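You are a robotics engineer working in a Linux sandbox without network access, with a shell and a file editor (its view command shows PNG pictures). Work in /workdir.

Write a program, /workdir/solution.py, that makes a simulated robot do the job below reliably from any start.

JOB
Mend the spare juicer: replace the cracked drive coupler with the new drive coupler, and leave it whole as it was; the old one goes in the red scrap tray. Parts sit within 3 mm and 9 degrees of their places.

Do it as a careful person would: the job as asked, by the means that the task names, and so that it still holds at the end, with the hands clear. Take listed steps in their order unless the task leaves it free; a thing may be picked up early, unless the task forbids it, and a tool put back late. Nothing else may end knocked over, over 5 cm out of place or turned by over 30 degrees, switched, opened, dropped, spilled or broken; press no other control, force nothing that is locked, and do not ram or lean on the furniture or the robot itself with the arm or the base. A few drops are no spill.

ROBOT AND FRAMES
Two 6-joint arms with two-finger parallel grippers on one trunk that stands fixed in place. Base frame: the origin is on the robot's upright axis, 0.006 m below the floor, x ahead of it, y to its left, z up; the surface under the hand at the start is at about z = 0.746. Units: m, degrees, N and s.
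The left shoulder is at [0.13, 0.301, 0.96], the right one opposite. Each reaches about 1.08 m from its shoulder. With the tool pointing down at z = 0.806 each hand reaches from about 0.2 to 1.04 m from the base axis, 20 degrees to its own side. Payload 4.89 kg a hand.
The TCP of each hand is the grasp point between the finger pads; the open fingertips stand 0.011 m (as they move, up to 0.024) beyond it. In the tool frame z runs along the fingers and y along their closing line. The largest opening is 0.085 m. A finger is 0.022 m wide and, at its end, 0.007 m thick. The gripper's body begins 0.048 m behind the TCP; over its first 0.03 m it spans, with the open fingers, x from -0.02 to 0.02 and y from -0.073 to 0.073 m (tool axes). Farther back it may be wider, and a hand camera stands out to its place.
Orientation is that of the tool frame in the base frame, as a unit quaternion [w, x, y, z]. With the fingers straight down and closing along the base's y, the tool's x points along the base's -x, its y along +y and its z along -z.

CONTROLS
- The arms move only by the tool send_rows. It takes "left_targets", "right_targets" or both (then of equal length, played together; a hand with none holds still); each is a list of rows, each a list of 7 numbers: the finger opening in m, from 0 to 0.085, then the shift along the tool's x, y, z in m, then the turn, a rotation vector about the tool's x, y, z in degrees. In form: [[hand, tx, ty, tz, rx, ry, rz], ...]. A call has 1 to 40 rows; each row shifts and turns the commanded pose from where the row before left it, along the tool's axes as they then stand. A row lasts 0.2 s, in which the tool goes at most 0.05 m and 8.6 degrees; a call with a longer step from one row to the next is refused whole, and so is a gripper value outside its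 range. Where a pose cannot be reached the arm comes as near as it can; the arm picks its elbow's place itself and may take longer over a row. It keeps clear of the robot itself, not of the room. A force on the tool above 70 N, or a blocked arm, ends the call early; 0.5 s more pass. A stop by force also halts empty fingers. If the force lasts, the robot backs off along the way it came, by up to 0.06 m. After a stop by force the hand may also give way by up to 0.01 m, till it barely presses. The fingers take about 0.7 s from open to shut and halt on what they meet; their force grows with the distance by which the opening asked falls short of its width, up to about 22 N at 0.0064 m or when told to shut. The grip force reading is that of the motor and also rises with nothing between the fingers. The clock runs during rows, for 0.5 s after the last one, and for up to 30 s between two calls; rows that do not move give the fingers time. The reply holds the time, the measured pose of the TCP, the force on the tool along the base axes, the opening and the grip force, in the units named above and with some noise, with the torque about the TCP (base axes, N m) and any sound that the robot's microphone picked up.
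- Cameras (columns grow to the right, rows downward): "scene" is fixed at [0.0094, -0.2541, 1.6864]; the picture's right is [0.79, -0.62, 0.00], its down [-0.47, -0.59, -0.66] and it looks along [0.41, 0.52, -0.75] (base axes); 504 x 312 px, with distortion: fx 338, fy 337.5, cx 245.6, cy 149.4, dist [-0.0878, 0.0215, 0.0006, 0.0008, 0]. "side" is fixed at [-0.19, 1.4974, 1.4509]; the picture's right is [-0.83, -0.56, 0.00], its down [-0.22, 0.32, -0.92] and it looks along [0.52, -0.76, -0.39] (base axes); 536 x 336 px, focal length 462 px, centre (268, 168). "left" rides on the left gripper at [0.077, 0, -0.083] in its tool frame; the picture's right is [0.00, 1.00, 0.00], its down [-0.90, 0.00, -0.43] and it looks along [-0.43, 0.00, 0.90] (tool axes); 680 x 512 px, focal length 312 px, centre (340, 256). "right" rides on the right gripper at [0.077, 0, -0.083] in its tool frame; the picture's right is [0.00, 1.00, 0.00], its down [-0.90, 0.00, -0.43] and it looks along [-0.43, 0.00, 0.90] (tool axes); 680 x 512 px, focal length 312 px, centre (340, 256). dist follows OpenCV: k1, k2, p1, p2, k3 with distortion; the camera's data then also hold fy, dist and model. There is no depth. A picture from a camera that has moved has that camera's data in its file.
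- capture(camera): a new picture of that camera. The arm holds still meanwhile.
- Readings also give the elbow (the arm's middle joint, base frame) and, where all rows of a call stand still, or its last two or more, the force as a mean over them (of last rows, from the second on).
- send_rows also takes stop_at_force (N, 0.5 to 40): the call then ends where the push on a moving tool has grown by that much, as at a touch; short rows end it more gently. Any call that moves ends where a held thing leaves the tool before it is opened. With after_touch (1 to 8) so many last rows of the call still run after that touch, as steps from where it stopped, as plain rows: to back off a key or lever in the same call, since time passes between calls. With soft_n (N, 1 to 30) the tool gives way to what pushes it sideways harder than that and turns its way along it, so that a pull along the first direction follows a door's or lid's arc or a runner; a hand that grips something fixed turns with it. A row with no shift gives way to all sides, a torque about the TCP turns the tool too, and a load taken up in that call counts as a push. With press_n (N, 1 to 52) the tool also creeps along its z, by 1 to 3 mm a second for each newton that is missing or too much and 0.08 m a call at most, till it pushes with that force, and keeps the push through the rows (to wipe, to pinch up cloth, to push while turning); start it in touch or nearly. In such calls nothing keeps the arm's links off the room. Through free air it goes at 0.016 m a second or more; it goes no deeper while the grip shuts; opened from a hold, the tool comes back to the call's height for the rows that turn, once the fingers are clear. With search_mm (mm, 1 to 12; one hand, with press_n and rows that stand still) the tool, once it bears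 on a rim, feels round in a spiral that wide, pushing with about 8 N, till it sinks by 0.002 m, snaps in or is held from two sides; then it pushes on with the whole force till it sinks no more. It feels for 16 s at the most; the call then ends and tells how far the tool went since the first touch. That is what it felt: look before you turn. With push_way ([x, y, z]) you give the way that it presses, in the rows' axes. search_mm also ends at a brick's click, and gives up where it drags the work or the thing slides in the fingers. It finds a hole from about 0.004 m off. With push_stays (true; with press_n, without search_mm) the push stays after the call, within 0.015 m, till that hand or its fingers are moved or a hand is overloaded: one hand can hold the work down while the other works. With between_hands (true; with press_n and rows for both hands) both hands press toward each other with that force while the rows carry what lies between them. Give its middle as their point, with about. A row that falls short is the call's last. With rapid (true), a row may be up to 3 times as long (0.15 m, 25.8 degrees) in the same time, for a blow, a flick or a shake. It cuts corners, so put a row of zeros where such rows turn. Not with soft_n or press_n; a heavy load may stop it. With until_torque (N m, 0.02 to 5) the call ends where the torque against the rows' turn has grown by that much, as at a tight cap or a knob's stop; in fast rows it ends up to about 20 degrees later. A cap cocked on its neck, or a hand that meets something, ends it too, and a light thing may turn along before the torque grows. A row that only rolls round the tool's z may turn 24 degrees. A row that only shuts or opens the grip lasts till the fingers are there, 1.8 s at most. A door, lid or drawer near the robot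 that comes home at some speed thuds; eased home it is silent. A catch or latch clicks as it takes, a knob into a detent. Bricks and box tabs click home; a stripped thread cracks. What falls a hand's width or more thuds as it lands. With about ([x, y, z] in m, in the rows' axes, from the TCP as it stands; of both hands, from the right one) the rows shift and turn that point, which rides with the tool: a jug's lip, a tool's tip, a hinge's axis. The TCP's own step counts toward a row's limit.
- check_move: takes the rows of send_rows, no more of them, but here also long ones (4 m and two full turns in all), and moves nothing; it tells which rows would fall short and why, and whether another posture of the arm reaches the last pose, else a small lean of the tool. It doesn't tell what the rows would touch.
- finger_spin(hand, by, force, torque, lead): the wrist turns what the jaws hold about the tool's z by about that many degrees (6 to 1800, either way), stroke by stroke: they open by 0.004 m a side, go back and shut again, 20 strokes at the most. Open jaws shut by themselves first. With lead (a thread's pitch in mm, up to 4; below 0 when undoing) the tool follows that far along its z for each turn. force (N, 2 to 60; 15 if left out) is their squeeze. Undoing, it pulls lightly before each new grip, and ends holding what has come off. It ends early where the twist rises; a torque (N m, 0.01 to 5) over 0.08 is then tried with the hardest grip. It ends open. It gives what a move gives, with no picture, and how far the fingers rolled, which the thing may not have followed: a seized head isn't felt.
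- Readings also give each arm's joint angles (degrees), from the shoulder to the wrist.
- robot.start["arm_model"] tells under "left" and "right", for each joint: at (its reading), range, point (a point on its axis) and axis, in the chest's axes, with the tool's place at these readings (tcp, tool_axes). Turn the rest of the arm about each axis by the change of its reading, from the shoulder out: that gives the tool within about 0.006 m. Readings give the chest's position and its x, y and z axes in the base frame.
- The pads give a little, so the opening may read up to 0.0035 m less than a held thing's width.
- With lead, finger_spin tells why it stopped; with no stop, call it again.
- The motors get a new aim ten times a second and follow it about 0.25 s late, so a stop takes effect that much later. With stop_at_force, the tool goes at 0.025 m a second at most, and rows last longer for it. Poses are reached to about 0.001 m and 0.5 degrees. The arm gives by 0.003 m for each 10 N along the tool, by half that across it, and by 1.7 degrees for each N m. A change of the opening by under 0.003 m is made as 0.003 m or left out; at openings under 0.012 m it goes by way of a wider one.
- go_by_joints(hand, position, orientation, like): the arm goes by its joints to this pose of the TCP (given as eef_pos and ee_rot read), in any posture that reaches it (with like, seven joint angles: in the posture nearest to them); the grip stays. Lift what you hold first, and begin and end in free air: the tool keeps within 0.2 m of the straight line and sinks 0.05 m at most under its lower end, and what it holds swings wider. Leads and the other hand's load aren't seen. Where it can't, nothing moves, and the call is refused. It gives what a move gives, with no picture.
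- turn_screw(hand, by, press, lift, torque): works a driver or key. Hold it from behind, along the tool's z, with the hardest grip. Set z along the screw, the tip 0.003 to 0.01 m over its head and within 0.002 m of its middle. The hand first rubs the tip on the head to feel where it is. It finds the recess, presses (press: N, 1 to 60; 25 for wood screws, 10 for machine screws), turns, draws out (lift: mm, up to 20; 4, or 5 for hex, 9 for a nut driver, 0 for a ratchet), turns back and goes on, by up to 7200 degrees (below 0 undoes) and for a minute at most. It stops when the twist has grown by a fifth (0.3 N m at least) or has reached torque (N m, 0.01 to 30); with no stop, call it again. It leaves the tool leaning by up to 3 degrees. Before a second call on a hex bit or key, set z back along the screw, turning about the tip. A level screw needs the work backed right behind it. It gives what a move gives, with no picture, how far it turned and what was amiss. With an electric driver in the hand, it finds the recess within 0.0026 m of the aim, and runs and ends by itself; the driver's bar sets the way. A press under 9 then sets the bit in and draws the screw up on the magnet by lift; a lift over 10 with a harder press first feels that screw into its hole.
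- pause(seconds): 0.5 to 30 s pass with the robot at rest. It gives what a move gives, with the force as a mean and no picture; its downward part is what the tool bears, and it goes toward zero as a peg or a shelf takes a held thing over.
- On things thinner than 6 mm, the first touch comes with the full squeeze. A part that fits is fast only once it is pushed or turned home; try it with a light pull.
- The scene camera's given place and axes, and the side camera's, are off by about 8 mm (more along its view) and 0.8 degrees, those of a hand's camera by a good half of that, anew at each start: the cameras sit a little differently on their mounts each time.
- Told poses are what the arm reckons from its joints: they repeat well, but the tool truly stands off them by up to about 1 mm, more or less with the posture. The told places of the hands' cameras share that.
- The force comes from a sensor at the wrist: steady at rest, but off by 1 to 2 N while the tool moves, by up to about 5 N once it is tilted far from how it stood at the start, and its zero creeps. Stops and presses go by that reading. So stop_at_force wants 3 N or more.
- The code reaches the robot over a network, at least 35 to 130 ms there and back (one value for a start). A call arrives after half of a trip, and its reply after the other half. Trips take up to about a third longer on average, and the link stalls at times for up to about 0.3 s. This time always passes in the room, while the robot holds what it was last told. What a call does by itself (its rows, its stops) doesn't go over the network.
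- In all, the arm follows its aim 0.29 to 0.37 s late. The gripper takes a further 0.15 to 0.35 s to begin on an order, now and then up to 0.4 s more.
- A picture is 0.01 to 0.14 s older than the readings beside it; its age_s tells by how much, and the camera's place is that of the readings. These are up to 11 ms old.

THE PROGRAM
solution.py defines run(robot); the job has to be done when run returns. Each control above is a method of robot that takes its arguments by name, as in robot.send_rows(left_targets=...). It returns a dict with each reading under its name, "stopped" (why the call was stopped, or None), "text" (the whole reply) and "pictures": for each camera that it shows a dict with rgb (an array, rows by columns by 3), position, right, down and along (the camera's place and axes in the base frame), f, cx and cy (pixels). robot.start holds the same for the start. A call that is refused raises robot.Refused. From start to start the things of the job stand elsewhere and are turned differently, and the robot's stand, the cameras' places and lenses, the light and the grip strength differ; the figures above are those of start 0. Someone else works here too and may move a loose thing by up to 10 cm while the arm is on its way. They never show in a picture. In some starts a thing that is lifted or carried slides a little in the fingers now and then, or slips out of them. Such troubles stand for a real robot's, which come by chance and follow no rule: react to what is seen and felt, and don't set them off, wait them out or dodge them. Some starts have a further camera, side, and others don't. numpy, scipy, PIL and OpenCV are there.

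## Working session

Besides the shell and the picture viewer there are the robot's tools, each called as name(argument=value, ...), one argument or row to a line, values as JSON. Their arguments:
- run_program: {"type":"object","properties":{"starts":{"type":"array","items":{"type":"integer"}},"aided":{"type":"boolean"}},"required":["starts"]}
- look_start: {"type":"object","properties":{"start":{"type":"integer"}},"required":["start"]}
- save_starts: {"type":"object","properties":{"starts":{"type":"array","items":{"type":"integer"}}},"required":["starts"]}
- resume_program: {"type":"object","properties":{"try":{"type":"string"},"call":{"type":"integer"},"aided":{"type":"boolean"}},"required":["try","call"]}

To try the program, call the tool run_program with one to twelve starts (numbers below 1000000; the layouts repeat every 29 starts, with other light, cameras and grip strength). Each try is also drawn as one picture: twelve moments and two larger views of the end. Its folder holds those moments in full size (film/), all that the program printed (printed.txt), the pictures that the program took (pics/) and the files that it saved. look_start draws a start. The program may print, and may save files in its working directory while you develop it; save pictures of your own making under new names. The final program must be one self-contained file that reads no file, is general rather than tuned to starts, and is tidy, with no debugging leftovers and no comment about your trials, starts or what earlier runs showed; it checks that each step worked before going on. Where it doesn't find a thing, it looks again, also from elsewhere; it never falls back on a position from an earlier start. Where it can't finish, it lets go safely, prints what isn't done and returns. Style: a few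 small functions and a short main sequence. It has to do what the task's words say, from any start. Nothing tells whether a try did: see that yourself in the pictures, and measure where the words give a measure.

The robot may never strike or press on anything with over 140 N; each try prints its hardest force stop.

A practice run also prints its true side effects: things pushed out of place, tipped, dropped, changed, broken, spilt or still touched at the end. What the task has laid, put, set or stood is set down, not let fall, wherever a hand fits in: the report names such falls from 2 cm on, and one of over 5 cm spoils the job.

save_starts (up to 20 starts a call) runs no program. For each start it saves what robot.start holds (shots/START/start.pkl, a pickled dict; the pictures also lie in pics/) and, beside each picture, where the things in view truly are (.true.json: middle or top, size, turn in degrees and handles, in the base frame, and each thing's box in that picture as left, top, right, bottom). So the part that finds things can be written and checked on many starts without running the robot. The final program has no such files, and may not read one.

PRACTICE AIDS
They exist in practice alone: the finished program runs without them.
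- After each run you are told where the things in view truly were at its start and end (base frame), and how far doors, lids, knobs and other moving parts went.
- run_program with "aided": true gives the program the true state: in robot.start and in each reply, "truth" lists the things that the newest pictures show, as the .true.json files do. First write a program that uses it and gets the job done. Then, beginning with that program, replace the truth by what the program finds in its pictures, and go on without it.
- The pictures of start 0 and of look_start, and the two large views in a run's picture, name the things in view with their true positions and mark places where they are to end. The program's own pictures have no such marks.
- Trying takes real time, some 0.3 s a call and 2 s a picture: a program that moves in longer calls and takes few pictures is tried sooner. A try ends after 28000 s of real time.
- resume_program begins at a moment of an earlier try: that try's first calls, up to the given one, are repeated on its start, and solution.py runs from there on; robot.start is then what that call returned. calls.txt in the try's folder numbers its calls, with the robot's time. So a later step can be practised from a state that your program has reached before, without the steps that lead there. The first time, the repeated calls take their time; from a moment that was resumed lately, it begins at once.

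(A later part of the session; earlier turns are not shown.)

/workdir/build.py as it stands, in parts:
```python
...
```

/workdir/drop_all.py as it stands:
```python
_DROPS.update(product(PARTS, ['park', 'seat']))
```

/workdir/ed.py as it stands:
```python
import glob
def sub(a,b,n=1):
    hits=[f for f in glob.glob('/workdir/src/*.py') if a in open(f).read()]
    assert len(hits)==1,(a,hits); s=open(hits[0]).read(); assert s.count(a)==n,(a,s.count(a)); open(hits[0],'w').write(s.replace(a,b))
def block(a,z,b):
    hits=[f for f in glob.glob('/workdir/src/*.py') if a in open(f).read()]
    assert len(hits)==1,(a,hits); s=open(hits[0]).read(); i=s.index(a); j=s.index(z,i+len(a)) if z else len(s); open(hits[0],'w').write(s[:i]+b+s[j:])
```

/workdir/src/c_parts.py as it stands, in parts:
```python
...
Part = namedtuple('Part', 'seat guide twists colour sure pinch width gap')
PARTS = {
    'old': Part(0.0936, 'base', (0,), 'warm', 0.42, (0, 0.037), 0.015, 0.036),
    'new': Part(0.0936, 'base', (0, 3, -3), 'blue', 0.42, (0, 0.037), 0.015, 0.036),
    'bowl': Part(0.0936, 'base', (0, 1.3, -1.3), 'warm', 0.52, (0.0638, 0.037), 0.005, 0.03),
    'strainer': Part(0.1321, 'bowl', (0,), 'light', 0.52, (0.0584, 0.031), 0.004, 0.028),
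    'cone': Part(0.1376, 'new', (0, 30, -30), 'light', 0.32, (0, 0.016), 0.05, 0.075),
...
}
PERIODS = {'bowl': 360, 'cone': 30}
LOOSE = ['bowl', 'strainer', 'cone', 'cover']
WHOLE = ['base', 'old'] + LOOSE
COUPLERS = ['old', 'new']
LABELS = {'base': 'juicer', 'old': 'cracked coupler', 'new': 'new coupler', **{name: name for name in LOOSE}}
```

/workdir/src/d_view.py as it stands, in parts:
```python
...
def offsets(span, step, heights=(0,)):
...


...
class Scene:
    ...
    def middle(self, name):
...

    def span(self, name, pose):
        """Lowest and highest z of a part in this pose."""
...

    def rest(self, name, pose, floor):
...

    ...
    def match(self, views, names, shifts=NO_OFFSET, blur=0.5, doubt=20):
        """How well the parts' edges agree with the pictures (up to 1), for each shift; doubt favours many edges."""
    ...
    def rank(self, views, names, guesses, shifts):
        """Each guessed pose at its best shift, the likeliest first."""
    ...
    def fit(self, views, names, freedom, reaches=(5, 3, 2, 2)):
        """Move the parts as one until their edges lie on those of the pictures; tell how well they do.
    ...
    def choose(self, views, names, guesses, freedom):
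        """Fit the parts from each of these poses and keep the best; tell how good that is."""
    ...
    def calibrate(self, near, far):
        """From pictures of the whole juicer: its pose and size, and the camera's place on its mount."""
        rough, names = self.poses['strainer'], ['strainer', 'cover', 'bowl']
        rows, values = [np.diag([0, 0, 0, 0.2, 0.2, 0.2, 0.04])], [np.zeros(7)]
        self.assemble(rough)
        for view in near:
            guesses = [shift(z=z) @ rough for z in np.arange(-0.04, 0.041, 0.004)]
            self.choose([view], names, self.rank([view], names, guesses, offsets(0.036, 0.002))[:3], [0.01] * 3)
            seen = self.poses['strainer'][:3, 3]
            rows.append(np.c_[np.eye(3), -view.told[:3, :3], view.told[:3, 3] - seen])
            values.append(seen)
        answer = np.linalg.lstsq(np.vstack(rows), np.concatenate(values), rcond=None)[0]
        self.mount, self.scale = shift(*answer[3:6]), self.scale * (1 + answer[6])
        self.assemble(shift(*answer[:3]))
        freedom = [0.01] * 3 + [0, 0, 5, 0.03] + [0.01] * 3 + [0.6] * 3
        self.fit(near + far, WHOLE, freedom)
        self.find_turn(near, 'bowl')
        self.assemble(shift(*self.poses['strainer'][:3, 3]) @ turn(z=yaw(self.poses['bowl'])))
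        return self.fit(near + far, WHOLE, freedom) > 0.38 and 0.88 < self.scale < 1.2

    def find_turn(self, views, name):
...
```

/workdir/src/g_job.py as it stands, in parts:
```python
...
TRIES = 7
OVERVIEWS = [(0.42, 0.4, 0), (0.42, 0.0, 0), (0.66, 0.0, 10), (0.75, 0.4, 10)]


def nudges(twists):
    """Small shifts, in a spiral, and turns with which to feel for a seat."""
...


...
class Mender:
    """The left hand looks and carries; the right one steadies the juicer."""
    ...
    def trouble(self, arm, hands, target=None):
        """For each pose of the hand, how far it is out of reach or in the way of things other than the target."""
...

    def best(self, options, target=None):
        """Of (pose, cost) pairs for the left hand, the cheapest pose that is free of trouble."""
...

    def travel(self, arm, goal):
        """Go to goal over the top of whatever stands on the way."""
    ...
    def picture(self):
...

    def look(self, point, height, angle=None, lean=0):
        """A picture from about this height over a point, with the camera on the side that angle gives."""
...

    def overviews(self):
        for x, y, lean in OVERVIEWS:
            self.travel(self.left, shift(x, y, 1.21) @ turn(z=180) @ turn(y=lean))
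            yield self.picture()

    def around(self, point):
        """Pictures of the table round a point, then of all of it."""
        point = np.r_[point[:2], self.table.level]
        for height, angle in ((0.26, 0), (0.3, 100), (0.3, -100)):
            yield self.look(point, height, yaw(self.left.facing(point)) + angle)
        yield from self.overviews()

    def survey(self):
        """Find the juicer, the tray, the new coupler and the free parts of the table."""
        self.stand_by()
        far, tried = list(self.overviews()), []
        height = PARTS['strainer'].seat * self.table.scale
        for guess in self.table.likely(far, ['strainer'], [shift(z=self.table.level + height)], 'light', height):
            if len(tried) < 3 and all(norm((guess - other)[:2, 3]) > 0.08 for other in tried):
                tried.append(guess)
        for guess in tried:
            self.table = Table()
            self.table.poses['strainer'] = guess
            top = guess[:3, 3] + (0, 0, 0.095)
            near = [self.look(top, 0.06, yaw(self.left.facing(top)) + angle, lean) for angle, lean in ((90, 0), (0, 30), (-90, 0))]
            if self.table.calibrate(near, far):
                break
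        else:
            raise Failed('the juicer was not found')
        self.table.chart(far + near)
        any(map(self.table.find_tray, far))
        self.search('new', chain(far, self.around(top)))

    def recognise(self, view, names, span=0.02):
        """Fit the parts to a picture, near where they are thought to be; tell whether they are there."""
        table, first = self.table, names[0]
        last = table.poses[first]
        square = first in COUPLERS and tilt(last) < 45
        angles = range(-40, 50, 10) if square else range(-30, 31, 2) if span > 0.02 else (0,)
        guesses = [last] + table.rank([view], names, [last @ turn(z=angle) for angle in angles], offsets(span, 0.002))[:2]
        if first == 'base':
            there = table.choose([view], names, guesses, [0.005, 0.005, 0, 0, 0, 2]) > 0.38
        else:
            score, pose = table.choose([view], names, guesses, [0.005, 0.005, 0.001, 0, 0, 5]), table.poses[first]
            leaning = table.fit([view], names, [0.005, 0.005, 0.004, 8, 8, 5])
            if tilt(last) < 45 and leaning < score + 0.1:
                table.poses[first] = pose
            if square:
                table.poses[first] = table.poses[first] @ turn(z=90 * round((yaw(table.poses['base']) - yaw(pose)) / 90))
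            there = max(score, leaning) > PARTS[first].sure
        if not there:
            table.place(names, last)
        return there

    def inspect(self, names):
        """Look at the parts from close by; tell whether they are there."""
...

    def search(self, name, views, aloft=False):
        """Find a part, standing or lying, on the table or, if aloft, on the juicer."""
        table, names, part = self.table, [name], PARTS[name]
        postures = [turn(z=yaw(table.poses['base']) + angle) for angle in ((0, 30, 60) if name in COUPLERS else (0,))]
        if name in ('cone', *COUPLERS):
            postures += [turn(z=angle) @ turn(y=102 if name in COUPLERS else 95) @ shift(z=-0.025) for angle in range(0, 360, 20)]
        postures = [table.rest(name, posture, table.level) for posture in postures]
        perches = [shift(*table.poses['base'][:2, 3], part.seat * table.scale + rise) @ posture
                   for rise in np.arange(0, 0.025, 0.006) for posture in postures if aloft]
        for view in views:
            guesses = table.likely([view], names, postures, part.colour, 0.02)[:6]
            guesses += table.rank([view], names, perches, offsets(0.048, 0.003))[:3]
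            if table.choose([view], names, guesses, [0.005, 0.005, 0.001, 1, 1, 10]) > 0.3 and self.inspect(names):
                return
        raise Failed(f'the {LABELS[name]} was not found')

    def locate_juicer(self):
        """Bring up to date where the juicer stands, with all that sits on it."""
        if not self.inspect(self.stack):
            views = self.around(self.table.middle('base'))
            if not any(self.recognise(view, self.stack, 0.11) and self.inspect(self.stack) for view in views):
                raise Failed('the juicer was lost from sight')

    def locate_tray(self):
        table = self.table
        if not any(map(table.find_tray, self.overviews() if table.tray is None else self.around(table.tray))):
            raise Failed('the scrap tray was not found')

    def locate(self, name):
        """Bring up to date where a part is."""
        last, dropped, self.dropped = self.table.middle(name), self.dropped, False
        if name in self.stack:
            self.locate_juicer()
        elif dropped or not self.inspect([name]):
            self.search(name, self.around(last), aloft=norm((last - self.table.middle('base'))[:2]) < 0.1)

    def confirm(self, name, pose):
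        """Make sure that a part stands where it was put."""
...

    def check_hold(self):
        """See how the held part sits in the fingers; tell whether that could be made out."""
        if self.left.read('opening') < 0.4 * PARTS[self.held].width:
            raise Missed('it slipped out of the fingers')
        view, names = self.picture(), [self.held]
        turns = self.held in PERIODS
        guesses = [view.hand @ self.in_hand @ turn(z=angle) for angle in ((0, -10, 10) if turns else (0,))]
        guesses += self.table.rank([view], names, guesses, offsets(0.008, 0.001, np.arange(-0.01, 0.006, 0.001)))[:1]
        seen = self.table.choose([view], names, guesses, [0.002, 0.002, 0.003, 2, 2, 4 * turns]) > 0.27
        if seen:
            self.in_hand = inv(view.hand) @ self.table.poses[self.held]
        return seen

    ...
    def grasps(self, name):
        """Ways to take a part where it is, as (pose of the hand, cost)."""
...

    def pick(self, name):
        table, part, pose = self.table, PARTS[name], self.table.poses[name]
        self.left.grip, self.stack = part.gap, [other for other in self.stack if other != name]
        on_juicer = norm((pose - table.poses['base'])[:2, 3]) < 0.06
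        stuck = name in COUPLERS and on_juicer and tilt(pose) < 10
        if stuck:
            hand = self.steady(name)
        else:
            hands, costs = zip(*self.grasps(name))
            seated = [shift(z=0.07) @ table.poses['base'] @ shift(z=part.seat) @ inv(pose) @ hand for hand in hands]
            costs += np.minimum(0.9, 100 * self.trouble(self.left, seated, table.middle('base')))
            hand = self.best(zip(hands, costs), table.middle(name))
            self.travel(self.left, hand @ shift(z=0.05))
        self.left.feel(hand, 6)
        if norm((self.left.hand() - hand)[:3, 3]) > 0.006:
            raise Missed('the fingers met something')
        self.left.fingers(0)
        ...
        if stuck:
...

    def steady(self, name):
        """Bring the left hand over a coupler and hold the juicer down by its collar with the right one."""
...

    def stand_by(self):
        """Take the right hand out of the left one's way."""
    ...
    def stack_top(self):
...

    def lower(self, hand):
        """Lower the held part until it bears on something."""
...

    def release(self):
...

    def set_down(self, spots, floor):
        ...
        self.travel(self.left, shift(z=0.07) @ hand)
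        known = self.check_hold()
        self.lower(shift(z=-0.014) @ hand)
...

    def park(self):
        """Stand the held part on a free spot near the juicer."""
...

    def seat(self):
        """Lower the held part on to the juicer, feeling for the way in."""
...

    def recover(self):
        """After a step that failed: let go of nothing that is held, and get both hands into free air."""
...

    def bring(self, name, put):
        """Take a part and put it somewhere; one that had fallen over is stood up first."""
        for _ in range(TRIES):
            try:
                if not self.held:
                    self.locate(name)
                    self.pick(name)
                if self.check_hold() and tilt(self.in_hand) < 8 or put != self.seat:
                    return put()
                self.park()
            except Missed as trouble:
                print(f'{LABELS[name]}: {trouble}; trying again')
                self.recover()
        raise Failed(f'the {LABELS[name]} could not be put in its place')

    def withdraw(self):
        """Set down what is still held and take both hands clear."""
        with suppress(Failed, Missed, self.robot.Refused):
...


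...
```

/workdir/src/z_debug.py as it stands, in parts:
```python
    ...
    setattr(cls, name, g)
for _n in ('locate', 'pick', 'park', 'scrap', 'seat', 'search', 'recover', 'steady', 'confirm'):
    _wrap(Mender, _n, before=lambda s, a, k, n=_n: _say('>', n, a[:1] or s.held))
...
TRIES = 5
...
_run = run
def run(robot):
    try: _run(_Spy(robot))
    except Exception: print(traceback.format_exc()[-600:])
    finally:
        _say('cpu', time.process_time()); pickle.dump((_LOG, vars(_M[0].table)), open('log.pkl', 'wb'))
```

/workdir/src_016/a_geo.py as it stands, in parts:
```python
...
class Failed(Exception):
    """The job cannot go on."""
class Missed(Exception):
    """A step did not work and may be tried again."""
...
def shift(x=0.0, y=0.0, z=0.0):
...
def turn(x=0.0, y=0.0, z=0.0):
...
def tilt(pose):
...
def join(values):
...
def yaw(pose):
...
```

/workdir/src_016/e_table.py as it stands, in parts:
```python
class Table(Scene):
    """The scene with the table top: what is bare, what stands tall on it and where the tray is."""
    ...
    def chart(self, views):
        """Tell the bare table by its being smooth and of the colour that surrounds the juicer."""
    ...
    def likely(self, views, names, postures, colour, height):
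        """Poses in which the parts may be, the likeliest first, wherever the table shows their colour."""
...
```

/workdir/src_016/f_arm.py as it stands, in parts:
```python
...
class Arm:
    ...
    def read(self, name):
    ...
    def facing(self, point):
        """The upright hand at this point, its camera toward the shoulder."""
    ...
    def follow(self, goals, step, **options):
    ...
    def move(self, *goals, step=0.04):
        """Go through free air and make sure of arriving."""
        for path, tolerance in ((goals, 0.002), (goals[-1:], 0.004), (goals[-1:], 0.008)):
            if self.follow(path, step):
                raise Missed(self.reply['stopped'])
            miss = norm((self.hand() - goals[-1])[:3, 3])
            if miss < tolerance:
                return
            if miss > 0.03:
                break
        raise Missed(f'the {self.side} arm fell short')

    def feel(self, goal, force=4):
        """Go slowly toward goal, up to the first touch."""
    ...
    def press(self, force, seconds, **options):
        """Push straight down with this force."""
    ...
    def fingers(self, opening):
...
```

```bash
cd /workdir && cat > e10.py <<'E'
from ed import *
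sub('''        return self.fit(near + far, WHOLE, freedom) > 0.38 and 0.88 < self.scale < 1.2
''','''        agrees = self.fit(near + far, WHOLE, freedom) > 0.38 and all(self.match([view], WHOLE) > 0.3 for view in near)
        return agrees and 0.88 < self.scale < 1.2
''')
sub("'old': Part(0.0936, 'base', (0,), 'warm', 0.42, (0, 0.037)","'old': Part(0.0936, 'base', (0,), 'warm', 0.42, (0, 0.044)")
sub('''            if self.follow(path, step):
                raise Missed(self.reply['stopped'])
''','''            stopped = self.follow(path, step)
            if stopped and (f'{self.side} hand' in stopped or 'held thing' not in stopped):
                raise Missed(stopped)
''')
sub("            if miss > 0.03:\n","            if miss > 0.03 and len(goals) > 1:\n")
block("    def overviews(self):","    def around(",'''    def overviews(self, aside=0):
        for x, y, lean in OVERVIEWS:
            self.travel(self.left, shift(x, y + aside, 1.21) @ turn(z=180) @ turn(y=lean))
            yield self.picture()

''')
block("    def survey(self):","    def recognise(",'''    def survey(self):
        """Find the juicer, the tray, the new coupler and the free parts of the table."""
        self.stand_by()
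        tried = np.zeros((0, 3))
        for aside in (0, 0.08, -0.04, 0.14, 0.04):
            table = self.table = Table()
            far, height = list(self.overviews(aside)), PARTS['strainer'].seat * table.scale
            guesses = table.likely(far, ['strainer'], [shift(z=table.level + height)], 'light', height)
            guesses = [guess for guess in guesses if sum(norm(tried - guess[:3, 3], axis=1) < 0.05) < 2]
            if not guesses:
                continue
            table.poses['strainer'], tried = guesses[0], np.vstack([tried, guesses[0][:3, 3]])
            top = tried[-1] + (0, 0, 0.095)
            with suppress(Missed):
                near = [self.look(top, 0.06, yaw(self.left.facing(top)) + angle, lean) for angle, lean in CLOSE_UPS]
                if table.calibrate(near, far):
                    table.chart(far + near)
                    any(map(table.find_tray, far))
                    return self.search('new', chain(far, self.around(top)))
        raise Failed('the juicer was not found')

''')
sub("OVERVIEWS = [(0.42, 0.4, 0), (0.42, 0.0, 0), (0.66, 0.0, 10), (0.75, 0.4, 10)]\n",
    "OVERVIEWS = [(0.42, 0.4, 0), (0.42, 0.0, 0), (0.66, 0.0, 10), (0.75, 0.4, 10)]  # x, y, lean\nCLOSE_UPS = [(90, 0), (0, 30), (-90, 0)]  # side, lean\n")
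sub('''        guesses = [last] + table.rank([view], names, [last @ turn(z=angle) for angle in angles], offsets(span, 0.002))[:2]
''','''        guess = shift(*last[:3, 3]) @ turn(z=yaw(last)) if tilt(last) < 6 else last
        turned = [guess @ turn(z=angle) for angle in angles]
        guesses = [guess] + table.rank([view], names, turned, offsets(span, 0.002))[:2]
''')
block("    def search(self, name, views, aloft=False):","    def locate_tray(",'''    def search(self, name, views, aloft=False):
        """Find a part, standing or lying, on the table or, if aloft, on the juicer."""
        table, names, part = self.table, [name], PARTS[name]
        postures = [turn(z=yaw(table.poses['base']) + angle) for angle in ((0, 30, 60) if name in COUPLERS else (0,))]
        postures += [turn(z=angle) @ turn(y=lean) @ shift(z=-0.025)
                     for angle, lean in product(range(0, 360, 20), FALLEN.get(name, ()))]
        postures = [table.rest(name, posture, table.level) for posture in postures]
        perches = [shift(*table.poses['base'][:2, 3], part.seat * table.scale + rise) @ posture
                   for rise in np.arange(0, 0.025, 0.006) for posture in postures if aloft]
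        for view in views:
            guesses = table.likely([view], names, postures, part.colour, 0.02)[:6]
            guesses += table.rank([view], names, perches, offsets(0.048, 0.003))[:3]
            if table.choose([view], names, guesses, [0.005, 0.005, 0.001, 1, 1, 10]) > 0.3 and self.inspect(names):
                return
        raise Failed(f'the {LABELS[name]} was not found')

    def locate_juicer(self):
        """Bring up to date where the juicer stands, with all that sits on it."""
        table = self.table
        fixed = {name: table.poses[name] for name in self.stack if name not in LOOSE}
        if not self.inspect(self.stack):
            views = self.around(table.middle('base'))
            if not any(self.recognise(view, self.stack, 0.11) and self.inspect(self.stack) for view in views):
                raise Failed('the juicer was lost from sight')
        if 'bowl' in self.stack and norm((table.poses['base'] - fixed['base'])[:2, 3]) < PLAY:
            table.poses.update(fixed)

''')
sub("PERIODS = {'bowl': 360, 'cone': 30}\n","PERIODS = {'bowl': 360, 'cone': 30}  # the turn after which it looks the same\nFALLEN = {'old': (76, 102, 126), 'new': (102,), 'cone': (95,)}  # its tilts when it lies or leans\nPLAY = 0.003  # how far the loose parts can shift on the juicer\n")
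sub('''        if name in self.stack:
            self.locate_juicer()
        elif dropped or not self.inspect([name]):
''','''        if name in self.stack or name == 'new':
            self.locate_juicer()
        if name not in self.stack and (dropped or not self.inspect([name])):
''')
sub('''    def check_hold(self):
        """See how the held part sits in the fingers; tell whether that could be made out."""''','''    def check_hold(self, view):
        """See how the held part sits in the fingers; tell whether that could be made out."""''')
sub('''        view, names = self.picture(), [self.held]
        turns = self.held in PERIODS
''','''        names, turns = [self.held], self.held in PERIODS
''')
sub("known = self.check_hold()","known = self.check_hold(self.picture())")
block("    def pick(self, name):","    def steady(",'''    def reach_for(self, name):
        """Bring the left hand before a part, if it can so that it may seat it too; return where it grips."""
        table = self.table
        hands, costs = zip(*self.grasps(name))
        carry = table.poses['base'] @ shift(z=PARTS[name].seat + 0.07) @ inv(table.poses[name])
        costs += np.minimum(0.9, 100 * self.trouble(self.left, [carry @ hand for hand in hands], table.middle('base')))
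        hand = self.best(zip(hands, costs), table.middle(name))
        self.travel(self.left, hand @ shift(z=0.05))
        return hand

    def grip(self, name, approach):
        part = PARTS[name]
        self.left.grip = part.gap
        hand = approach(name)
        self.left.feel(hand, 6)
        if norm((self.left.hand() - hand)[:3, 3]) > 0.006:
            raise Missed('the fingers met something')
        self.left.fingers(0)
        if not 0.4 * part.width < self.left.read('opening') < part.width * self.table.scale + 0.01:
            raise Missed('the fingers did not get it')
        self.held, self.in_hand = name, inv(self.left.hand()) @ self.table.poses[name]
        self.stack = [other for other in self.stack if other != name]

    def pick(self, name):
        table, pose = self.table, self.table.poses[name]
        off_axis = norm((pose - table.poses['base'])[:2, 3])
        stuck = name in COUPLERS and off_axis < 0.006 and tilt(pose) < 10
        self.grip(name, self.steady if stuck else self.reach_for)
        rise = self.stack_top() - table.span(name, pose)[0] + 0.02 if off_axis < 0.06 else 0.04
        self.left.move(shift(z=rise) @ self.left.hand(), step=0.008)
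        if stuck:
            self.left.move(shift(z=0.05) @ self.left.hand())
            self.stand_by()

''')
block("    def seat(self):","    def recover(",'''    def push_home(self, hand):
        """Lower the held part toward its seat; return by how much it stays short of it."""
        self.lower(shift(z=-0.006) @ hand)
        short = (self.left.hand() - hand)[2, 3]
        if self.held in COUPLERS and -0.005 < short < 0.028:
            for force, seconds in ((22, 2), (52, 8), (2, 2)):
                self.left.press(force, seconds)
            short = max(0, (self.left.hand() - hand)[2, 3])
        return short

    def seat(self):
        """Put the held part on the juicer, feeling for the way in."""
        table, name, part = self.table, self.held, PARTS[self.held]
        guide = table.poses[part.guide]
        angle = yaw(guide if name == 'cone' else table.poses['base'])
        goal = shift(*guide[:2, 3], table.level + part.seat * table.scale) @ turn(z=angle)
        above = clear = self.stack_top() - goal[2, 3] + 0.015
        self.travel(self.left, shift(z=clear) @ goal @ inv(self.in_hand))
        for nudge in nudges(part.twists):
            view = self.picture()
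            if not self.check_hold(view) or tilt(self.in_hand) > 8:
                break
            if name in ('new', 'cone') and table.match([view], self.stack) < 0.4:
                break
            hand = goal @ nudge @ inv(self.in_hand)
            self.left.move(shift(z=above - 0.002) @ hand)
            short = self.push_home(hand)
            if short < -0.005:
                break
            if short < 0.003:
                self.release()
                self.confirm(name, goal)
                self.centre(name)
                return self.stack.append(name)
            above = min(clear, short + 0.025)
            self.left.move(shift(z=above) @ hand, step=0.008)
        self.left.move(shift(z=clear) @ self.left.hand(), step=0.008)
        self.park()
        self.locate_juicer()
        raise Missed('it did not go in')

    def centre(self, name):
        """Slide a seated part within its play on to the juicer's axis."""
        for _ in range(2):
            pose = self.table.poses[name]
            way = (self.table.poses['base'] - pose)[:2, 3]
            if PARTS[name].guide in LOOSE and norm(way) > 0.0016:
                self.grip(name, self.reach_for)
                self.left.feel(shift(*way) @ self.left.hand())
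                self.release()
                self.confirm(name, shift(*way) @ pose)

''')
block("    def bring(self, name, put):","    def withdraw(",'''    def bring(self, name, put):
        """Take a part and put it somewhere; one that had fallen over is stood up first."""
        for _ in range(TRIES):
            try:
                if not self.held:
                    self.locate(name)
                    self.pick(name)
                upright = self.check_hold(self.picture()) and tilt(self.in_hand) < 8
                if upright or put != self.seat:
                    return put()
                self.park()
            except Missed as trouble:
                print(f'{LABELS[name]}: {trouble}; trying again')
                self.recover()
        raise Failed(f'the {LABELS[name]} could not be put in its place')

''')
block("def run(robot):\n    mender",None,'''def run(robot):
    mender = Mender(robot)
    steps = [(name, mender.park, 'taken off') for name in reversed(LOOSE)]
    steps += [('old', mender.scrap, 'scrapped')] + [(name, mender.seat, 'fitted') for name in ['new'] + LOOSE]
    try:
        mender.survey()
        while steps:
            mender.bring(*steps[0][:2])
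            steps.pop(0)
        print('The juicer is mended.')
    except (Failed, Missed, robot.Refused) as trouble:
        print(f'Stopped: {trouble}.', '; '.join(f'{LABELS[name]} not {done}' for name, _, done in steps))
    mender.withdraw()
''')
sub("'steady', 'confirm'):","'steady', 'confirm', 'grip'):")
E
python3 e10.py; python3 build.py drop_all.py
```

```text
1102 lines
```

run_program(
  starts=[19,22,23,24],
  aided=true,
)

```text
start 19: the program ran to its end; ended at 271 s after 108 calls; force stops 0; side effects: none; picture: runs/024_start19/film.png
truly, at the start (base frame, m): spare juicer middle [0.535, 0.198, 0.81], turned -109.0 degrees; new drive coupler middle [0.546, 0.464, 0.782], turned 30.0 degrees; juicer bowl middle [0.52, 0.204, 0.88], turned -109.0 degrees; pulp strainer middle [0.535, 0.198, 0.91], turned -109.0 degrees; reamer cone middle [0.535, 0.198, 0.928], turned -109.0 degrees; juicer cover middle [0.535, 0.198, 0.952], turned -109.0 degrees; scrap tray top [0.485, -0.195, 0.751], turned -82.0 degrees; spare juicer leaflet middle [0.752, 0.494, 0.89], turned -89.0 degrees; red scrap tray middle [0.485, -0.195, 0.762], turned -82.0 degrees
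truly, at the end (base frame, m): spare juicer middle [0.535, 0.198, 0.81], turned -109.0 degrees; new drive coupler middle [0.546, 0.464, 0.782], turned 30.0 degrees; juicer bowl middle [0.52, 0.204, 0.88], turned -109.0 degrees; pulp strainer middle [0.535, 0.198, 0.91], turned -109.0 degrees; reamer cone middle [0.58, 0.359, 0.771], turned -174.0 degrees; juicer cover middle [0.67, -0.031, 0.786], turned -111.0 degrees; cracked drive coupler middle [0.535, 0.198, 0.885], turned -109.0 degrees; scrap tray top [0.485, -0.195, 0.751], turned -82.0 degrees; spare juicer leaflet middle [0.762, 0.491, 0.89], turned -87.0 degrees
cover: it slipped in the fingers; trying again
cone: it slipped in the fingers; trying again
cone: the hand met something; trying again
cone: the hand met something; trying again
cone: the hand met something; trying again
cone: the hand met something; trying again
Stopped: the cone could not be put in its place. cone not taken off; strainer not taken off; bowl not taken off; cracked coupler not scrapped; new coupler not fitted; bowl not fitted; strainer not fitted; cone not fitted; cover not fitted

start 22: the program ran to its end; ended at 716 s after 302 calls; force stops 0; side effects: none; picture: runs/024_start22/film.png
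truly, at the start (base frame, m): spare juicer middle [0.709, 0.129, 0.794], turned -124.0 degrees; new drive coupler middle [0.654, 0.304, 0.767], turned -29.0 degrees; juicer bowl middle [0.696, 0.138, 0.862], turned -124.0 degrees; pulp strainer middle [0.709, 0.129, 0.892], turned -124.0 degrees; reamer cone middle [0.709, 0.129, 0.909], turned -124.0 degrees; juicer cover middle [0.709, 0.129, 0.932], turned -124.0 degrees; scrap tray top [0.453, -0.138, 0.737], turned -103.0 degrees; red scrap tray middle [0.453, -0.138, 0.748], turned -103.0 degrees
truly, at the end (base frame, m): spare juicer middle [0.709, 0.129, 0.794], turned -124.0 degrees; new drive coupler middle [0.619, -0.007, 0.749], turned 92.0 degrees; juicer bowl middle [0.656, 0.669, 0.762], turned -124.0 degrees; pulp strainer middle [0.551, 0.24, 0.751], turned -120.0 degrees; reamer cone middle [0.521, 0.12, 0.762], turned -94.0 degrees; juicer cover middle [0.73, 0.45, 0.771], turned -122.0 degrees; cracked drive coupler middle [0.453, -0.141, 0.771], turned -123.0 degrees; scrap tray top [0.453, -0.138, 0.737], turned -103.0 degrees; red scrap tray middle [0.453, -0.138, 0.748], turned -103.0 degrees; juice glass middle [0.83, -0.331, 0.785], turned -103.0 degrees; juice glass middle [0.918, -0.304, 0.785], turned -103.0 degrees
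cover: it slipped in the fingers; trying again
cone: it slipped in the fingers; trying again
strainer: it slipped in the fingers; trying again
bowl: it slipped in the fingers; trying again
cracked coupler: it slipped in the fingers; trying again
new coupler: it slipped in the fingers; trying again
new coupler: it slipped in the fingers; trying again
new coupler: the left arm fell short; trying again
new coupler: the left arm fell short; trying again
new coupler: the left arm fell short; trying again
Stopped: the new coupler could not be put in its place. new coupler not fitted; bowl not fitted; strainer not fitted; cone not fitted; cover not fitted

start 23: the program ran to its end; ended at 656 s after 277 calls; force stops 5, the hardest at 101 N; side effects: sj coupler is still touched; picture: runs/024_start23/film.png
truly, at the start (base frame, m): spare juicer middle [0.58, 0.219, 0.804], turned -49.0 degrees; new drive coupler middle [0.503, 0.394, 0.777], turned 41.0 degrees; juicer bowl middle [0.568, 0.209, 0.872], turned -49.0 degrees; pulp strainer middle [0.58, 0.219, 0.903], turned -49.0 degrees; reamer cone middle [0.58, 0.219, 0.92], turned -49.0 degrees; juicer cover middle [0.58, 0.219, 0.943], turned -49.0 degrees; scrap tray top [0.374, -0.124, 0.746], turned -96.0 degrees; red scrap tray middle [0.374, -0.124, 0.757], turned -96.0 degrees; juice glass middle [0.77, -0.274, 0.79], turned -96.0 degrees; spare juicer leaflet middle [0.826, 0.538, 0.868], turned -105.0 degrees; juice glass middle [0.855, -0.238, 0.79], turned -96.0 degrees
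truly, at the end (base frame, m): spare juicer middle [0.435, 0.301, 1.012], turned -49.0 degrees; new drive coupler middle [0.435, 0.301, 1.086], turned 41.0 degrees; juicer bowl middle [0.568, 0.592, 0.772], turned -49.0 degrees; pulp strainer middle [0.46, 0.062, 0.761], turned -50.0 degrees; reamer cone middle [0.4, 0.18, 0.772], turned -50.0 degrees; juicer cover middle [0.641, 0.0, 0.781], turned -50.0 degrees; cracked drive coupler middle [0.369, -0.125, 0.781], turned -48.0 degrees; scrap tray top [0.374, -0.124, 0.747], turned -96.0 degrees
cover: it slipped in the fingers; trying again
cone: it slipped in the fingers; trying again
strainer: it slipped in the fingers; trying again
bowl: it slipped in the fingers; trying again
cracked coupler: it slipped in the fingers; trying again
new coupler: the left arm fell short; trying again
new coupler: stopped in row 3 (left hand): the force on the tool passed its limit at 79 N (the readings are from after the stop); the commanded pose is now the measured one; trying again
new coupler: stopped in row 3 (left hand): the force on the tool passed its limit at 95 N (the readings are from after the stop); the commanded pose is now the measured one; trying again
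new coupler: stopped in row 2 (left hand): the force on the tool passed its limit at 96 N (the readings are from after the stop); the commanded pose is now the measured one; trying again
new coupler: stopped in row 2 (left hand): the force on the tool passed its limit at 101 N (the readings are from after the stop); the commanded pose is now the measured one; trying again
Stopped: the new coupler could not be put in its place. new coupler not fitted; bowl not fitted; strainer not fitted; cone not fitted; cover not fitted

start 24: the program ran to its end; ended at 707 s after 262 calls; force stops 7, the hardest at 1106 N; side effects: scrap tray tipped; sj motor on the floor; sj coupler on the floor; sj worn on the floor; sj bowl on the floor; sj cover on the floor; picture: runs/024_start24/film.png
truly, at the start (base frame, m): spare juicer middle [0.517, 0.112, 0.795], turned -87.0 degrees; new drive coupler middle [0.44, 0.398, 0.768], turned 12.0 degrees; juicer bowl middle [0.501, 0.111, 0.863], turned -87.0 degrees; pulp strainer middle [0.517, 0.112, 0.893], turned -87.0 degrees; reamer cone middle [0.517, 0.112, 0.91], turned -87.0 degrees; juicer cover middle [0.517, 0.112, 0.933], turned -87.0 degrees; scrap tray top [0.378, -0.221, 0.738], turned -97.0 degrees; red scrap tray middle [0.378, -0.221, 0.748], turned -97.0 degrees; spare juicer leaflet middle [0.782, 0.391, 0.866], turned -90.0 degrees
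truly, at the end (base frame, m): spare juicer middle [0.946, 0.324, 0.065], turned 6.0 degrees; new drive coupler middle [0.761, 0.898, 0.028], turned 148.0 degrees; juicer bowl middle [-0.442, 1.23, 0.023], turned 52.0 degrees; pulp strainer middle [0.979, 0.322, 0.752], turned -70.0 degrees; reamer cone middle [0.4, 0.241, 0.763], turned -87.0 degrees; juicer cover middle [0.868, -0.193, 0.032], turned -162.0 degrees
cover: it slipped in the fingers; trying again
cone: it did not come down on a free spot; trying again
cone: it did not stay where it was put; trying again
strainer: it slipped in the fingers; trying again
strainer: stopped in row 7 (left hand): the held thing left the tool; the commanded pose is now the measured one; trying again
bowl: stopped in row 3 (left hand): the held thing left the tool; the commanded pose is now the measured one; trying again
cracked coupler: it slipped in the fingers; trying again
new coupler: it slipped in the fingers; trying again
new coupler: the fingers met something; trying again
new coupler: stopped in row 2 (left hand): the force on the tool passed its limit at 210 N (the readings are from after the stop); the commanded pose is now the measured one; trying again
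Stopped: stopped in row 1 (left hand): the force on the tool passed its limit at 1025 N (the readings are from after the stop); the commanded pose is now the measured one. new coupler not fitted; bowl not fitted; strainer not fitted; cone not fitted; cover not fitted
```

```bash
cd /workdir && wc -l src/*.py && cat src/f_arm.py
```

```text
   69 src/a_geo.py
   53 src/b_shape.py
   41 src/c_parts.py
  235 src/d_view.py
   87 src/e_table.py
   97 src/f_arm.py
  437 src/g_job.py
   63 src/z_debug.py
 1082 total
# ---------------------------------------------------------------- moving

OPEN = 0.085
FLIP = np.diag([1.0, -1, -1, 1])


class Arm:
    """One arm. In its hand's frame z points from the TCP to the wrist, and x to the camera."""

    def __init__(self, robot, side):
        self.robot, self.side, self.reply, self.grip = robot, side, robot.start, OPEN
        self.shoulder = np.add(robot.start['chest position'], robot.start['arm_model'][side]['point'][0])

    def read(self, name):
        return np.array(self.reply[f'{self.side}_{name}'])

    def hand(self):
        pose = shift(*self.read('eef_pos'))
        pose[:3, :3] = Rotation.from_quat(np.roll(self.read('ee_rot'), -1)).as_matrix()
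        return pose @ FLIP

    def facing(self, point):
        """The upright hand at this point, its camera toward the shoulder."""
        return shift(*point) @ turn(z=heading(self.shoulder[:2] - point[:2]))

    def limbs(self, hand):
        """Balls (x, y, z, radius) round the arm with its hand there, and by how much that overtaxes it."""
        outward, wrist = np.sign(self.shoulder[1]), hand[:3, 3] + 0.242 * hand[:3, 2]
        out = norm((wrist - self.shoulder)[:2])
        aside = np.degrees(np.arcsin(min(1, 0.134 / out)))
        left = turn(z=heading(wrist - self.shoulder) + outward * aside)[:3, 1]
        back = unit(np.cross(hand[:3, 2], left))
        reach = wrist + 0.1 * back + outward * 0.134 * left - self.shoulder
        forearm = unit(np.sqrt(max(0, 0.667 - reach @ reach)) * np.cross(unit(reach), left) - reach)
        balls = [(*wrist, 0.06), (*(wrist + 0.1 * back), 0.06)]
        balls += [(*(self.shoulder + reach + way * forearm), 0.06) for way in (0, 0.08, 0.16)]
        half, tip = self.grip / 2, fingertip(self.grip)
        for x, y, z, r in [(0, half + 0.003, 0.012 - tip, 0.012), (0, half + 0.014, 0.022, 0.018), (0, 0.048, 0.062, 0.026),
                           (0, 0, 0.115, 0.045), (0, 0, 0.175, 0.045), (0.08, 0, 0.093, 0.025)]:
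            balls += [(*apply(hand, np.array([x, side, z])), r) for side in {y, -y}]
        excess = [norm(reach) - 0.805, 0.145 - norm(reach), 0.24 - out, -0.95 - back @ hand[:3, 0]]
        return np.array(balls), np.maximum(excess, 0).sum()

    def between(self, start, goal, step):
        """Poses from start to goal, in a swing round the shoulder that keeps the wrist within its range."""
        ends = []
        for pose in (start, goal):
            bearing = heading(pose[:3, 3] - self.shoulder) + 180
            ends.append(np.r_[split(turn(z=-bearing) @ shift(*-self.shoulder) @ pose), bearing])
        change = ends[1] - ends[0]
        length = np.hypot(norm(change[:3]), min(ends[0][0], ends[1][0]) * np.radians(change[6]))
        count = int(max(length / step, (norm(change[3:5]) + abs(change[5] + change[6]) + 0.5 * abs(change[6])) / 7.5)) + 1
        return [shift(*self.shoulder) @ turn(z=way[6]) @ join(way) for way in np.linspace(*ends, count + 1)[1:]]

    def send(self, steps, **options):
        """Play rows; tell why they were stopped, if they were."""
        rows = [[float(value) for value in (self.grip, *step)] for step in steps]
        for first in range(0, len(rows), 40):
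            self.reply = self.robot.send_rows(**{f'{self.side}_targets': rows[first:first + 40]}, **options)
            if self.reply['stopped']:
                break
        return self.reply['stopped']

    def follow(self, goals, step, **options):
        path = [self.hand()]
        for goal in goals:
            path += self.between(path[-1], goal, step)
        moves = [inv(a @ FLIP) @ b @ FLIP for a, b in zip(path, path[1:] + [path[-1]])] + [np.eye(4)]
        return self.send([[*m[:3, 3], *Rotation.from_matrix(m[:3, :3]).as_rotvec(degrees=True)] for m in moves], **options)

    def move(self, *goals, step=0.04):
        """Go through free air and make sure of arriving."""
        for path, tolerance in ((goals, 0.002), (goals[-1:], 0.004), (goals[-1:], 0.008)):
            stopped = self.follow(path, step)
            if stopped and (f'{self.side} hand' in stopped or 'held thing' not in stopped):
                raise Missed(stopped)
            miss = norm((self.hand() - goals[-1])[:3, 3])
            if miss < tolerance:
                return
            if miss > 0.03 and len(goals) > 1:
                break
        raise Missed(f'the {self.side} arm fell short')

    def feel(self, goal, force=4):
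        """Go slowly toward goal, up to the first touch."""
        return self.follow([goal], 0.004, stop_at_force=force)

    def press(self, force, seconds, **options):
        """Push straight down with this force."""
        down = -(self.hand() @ FLIP)[2, :3]
        self.send(np.zeros((5 * seconds, 6)), press_n=force, push_way=down.tolist(), **options)

    def fingers(self, opening):
        self.grip = opening
        self.send(np.zeros((1, 6)))
```

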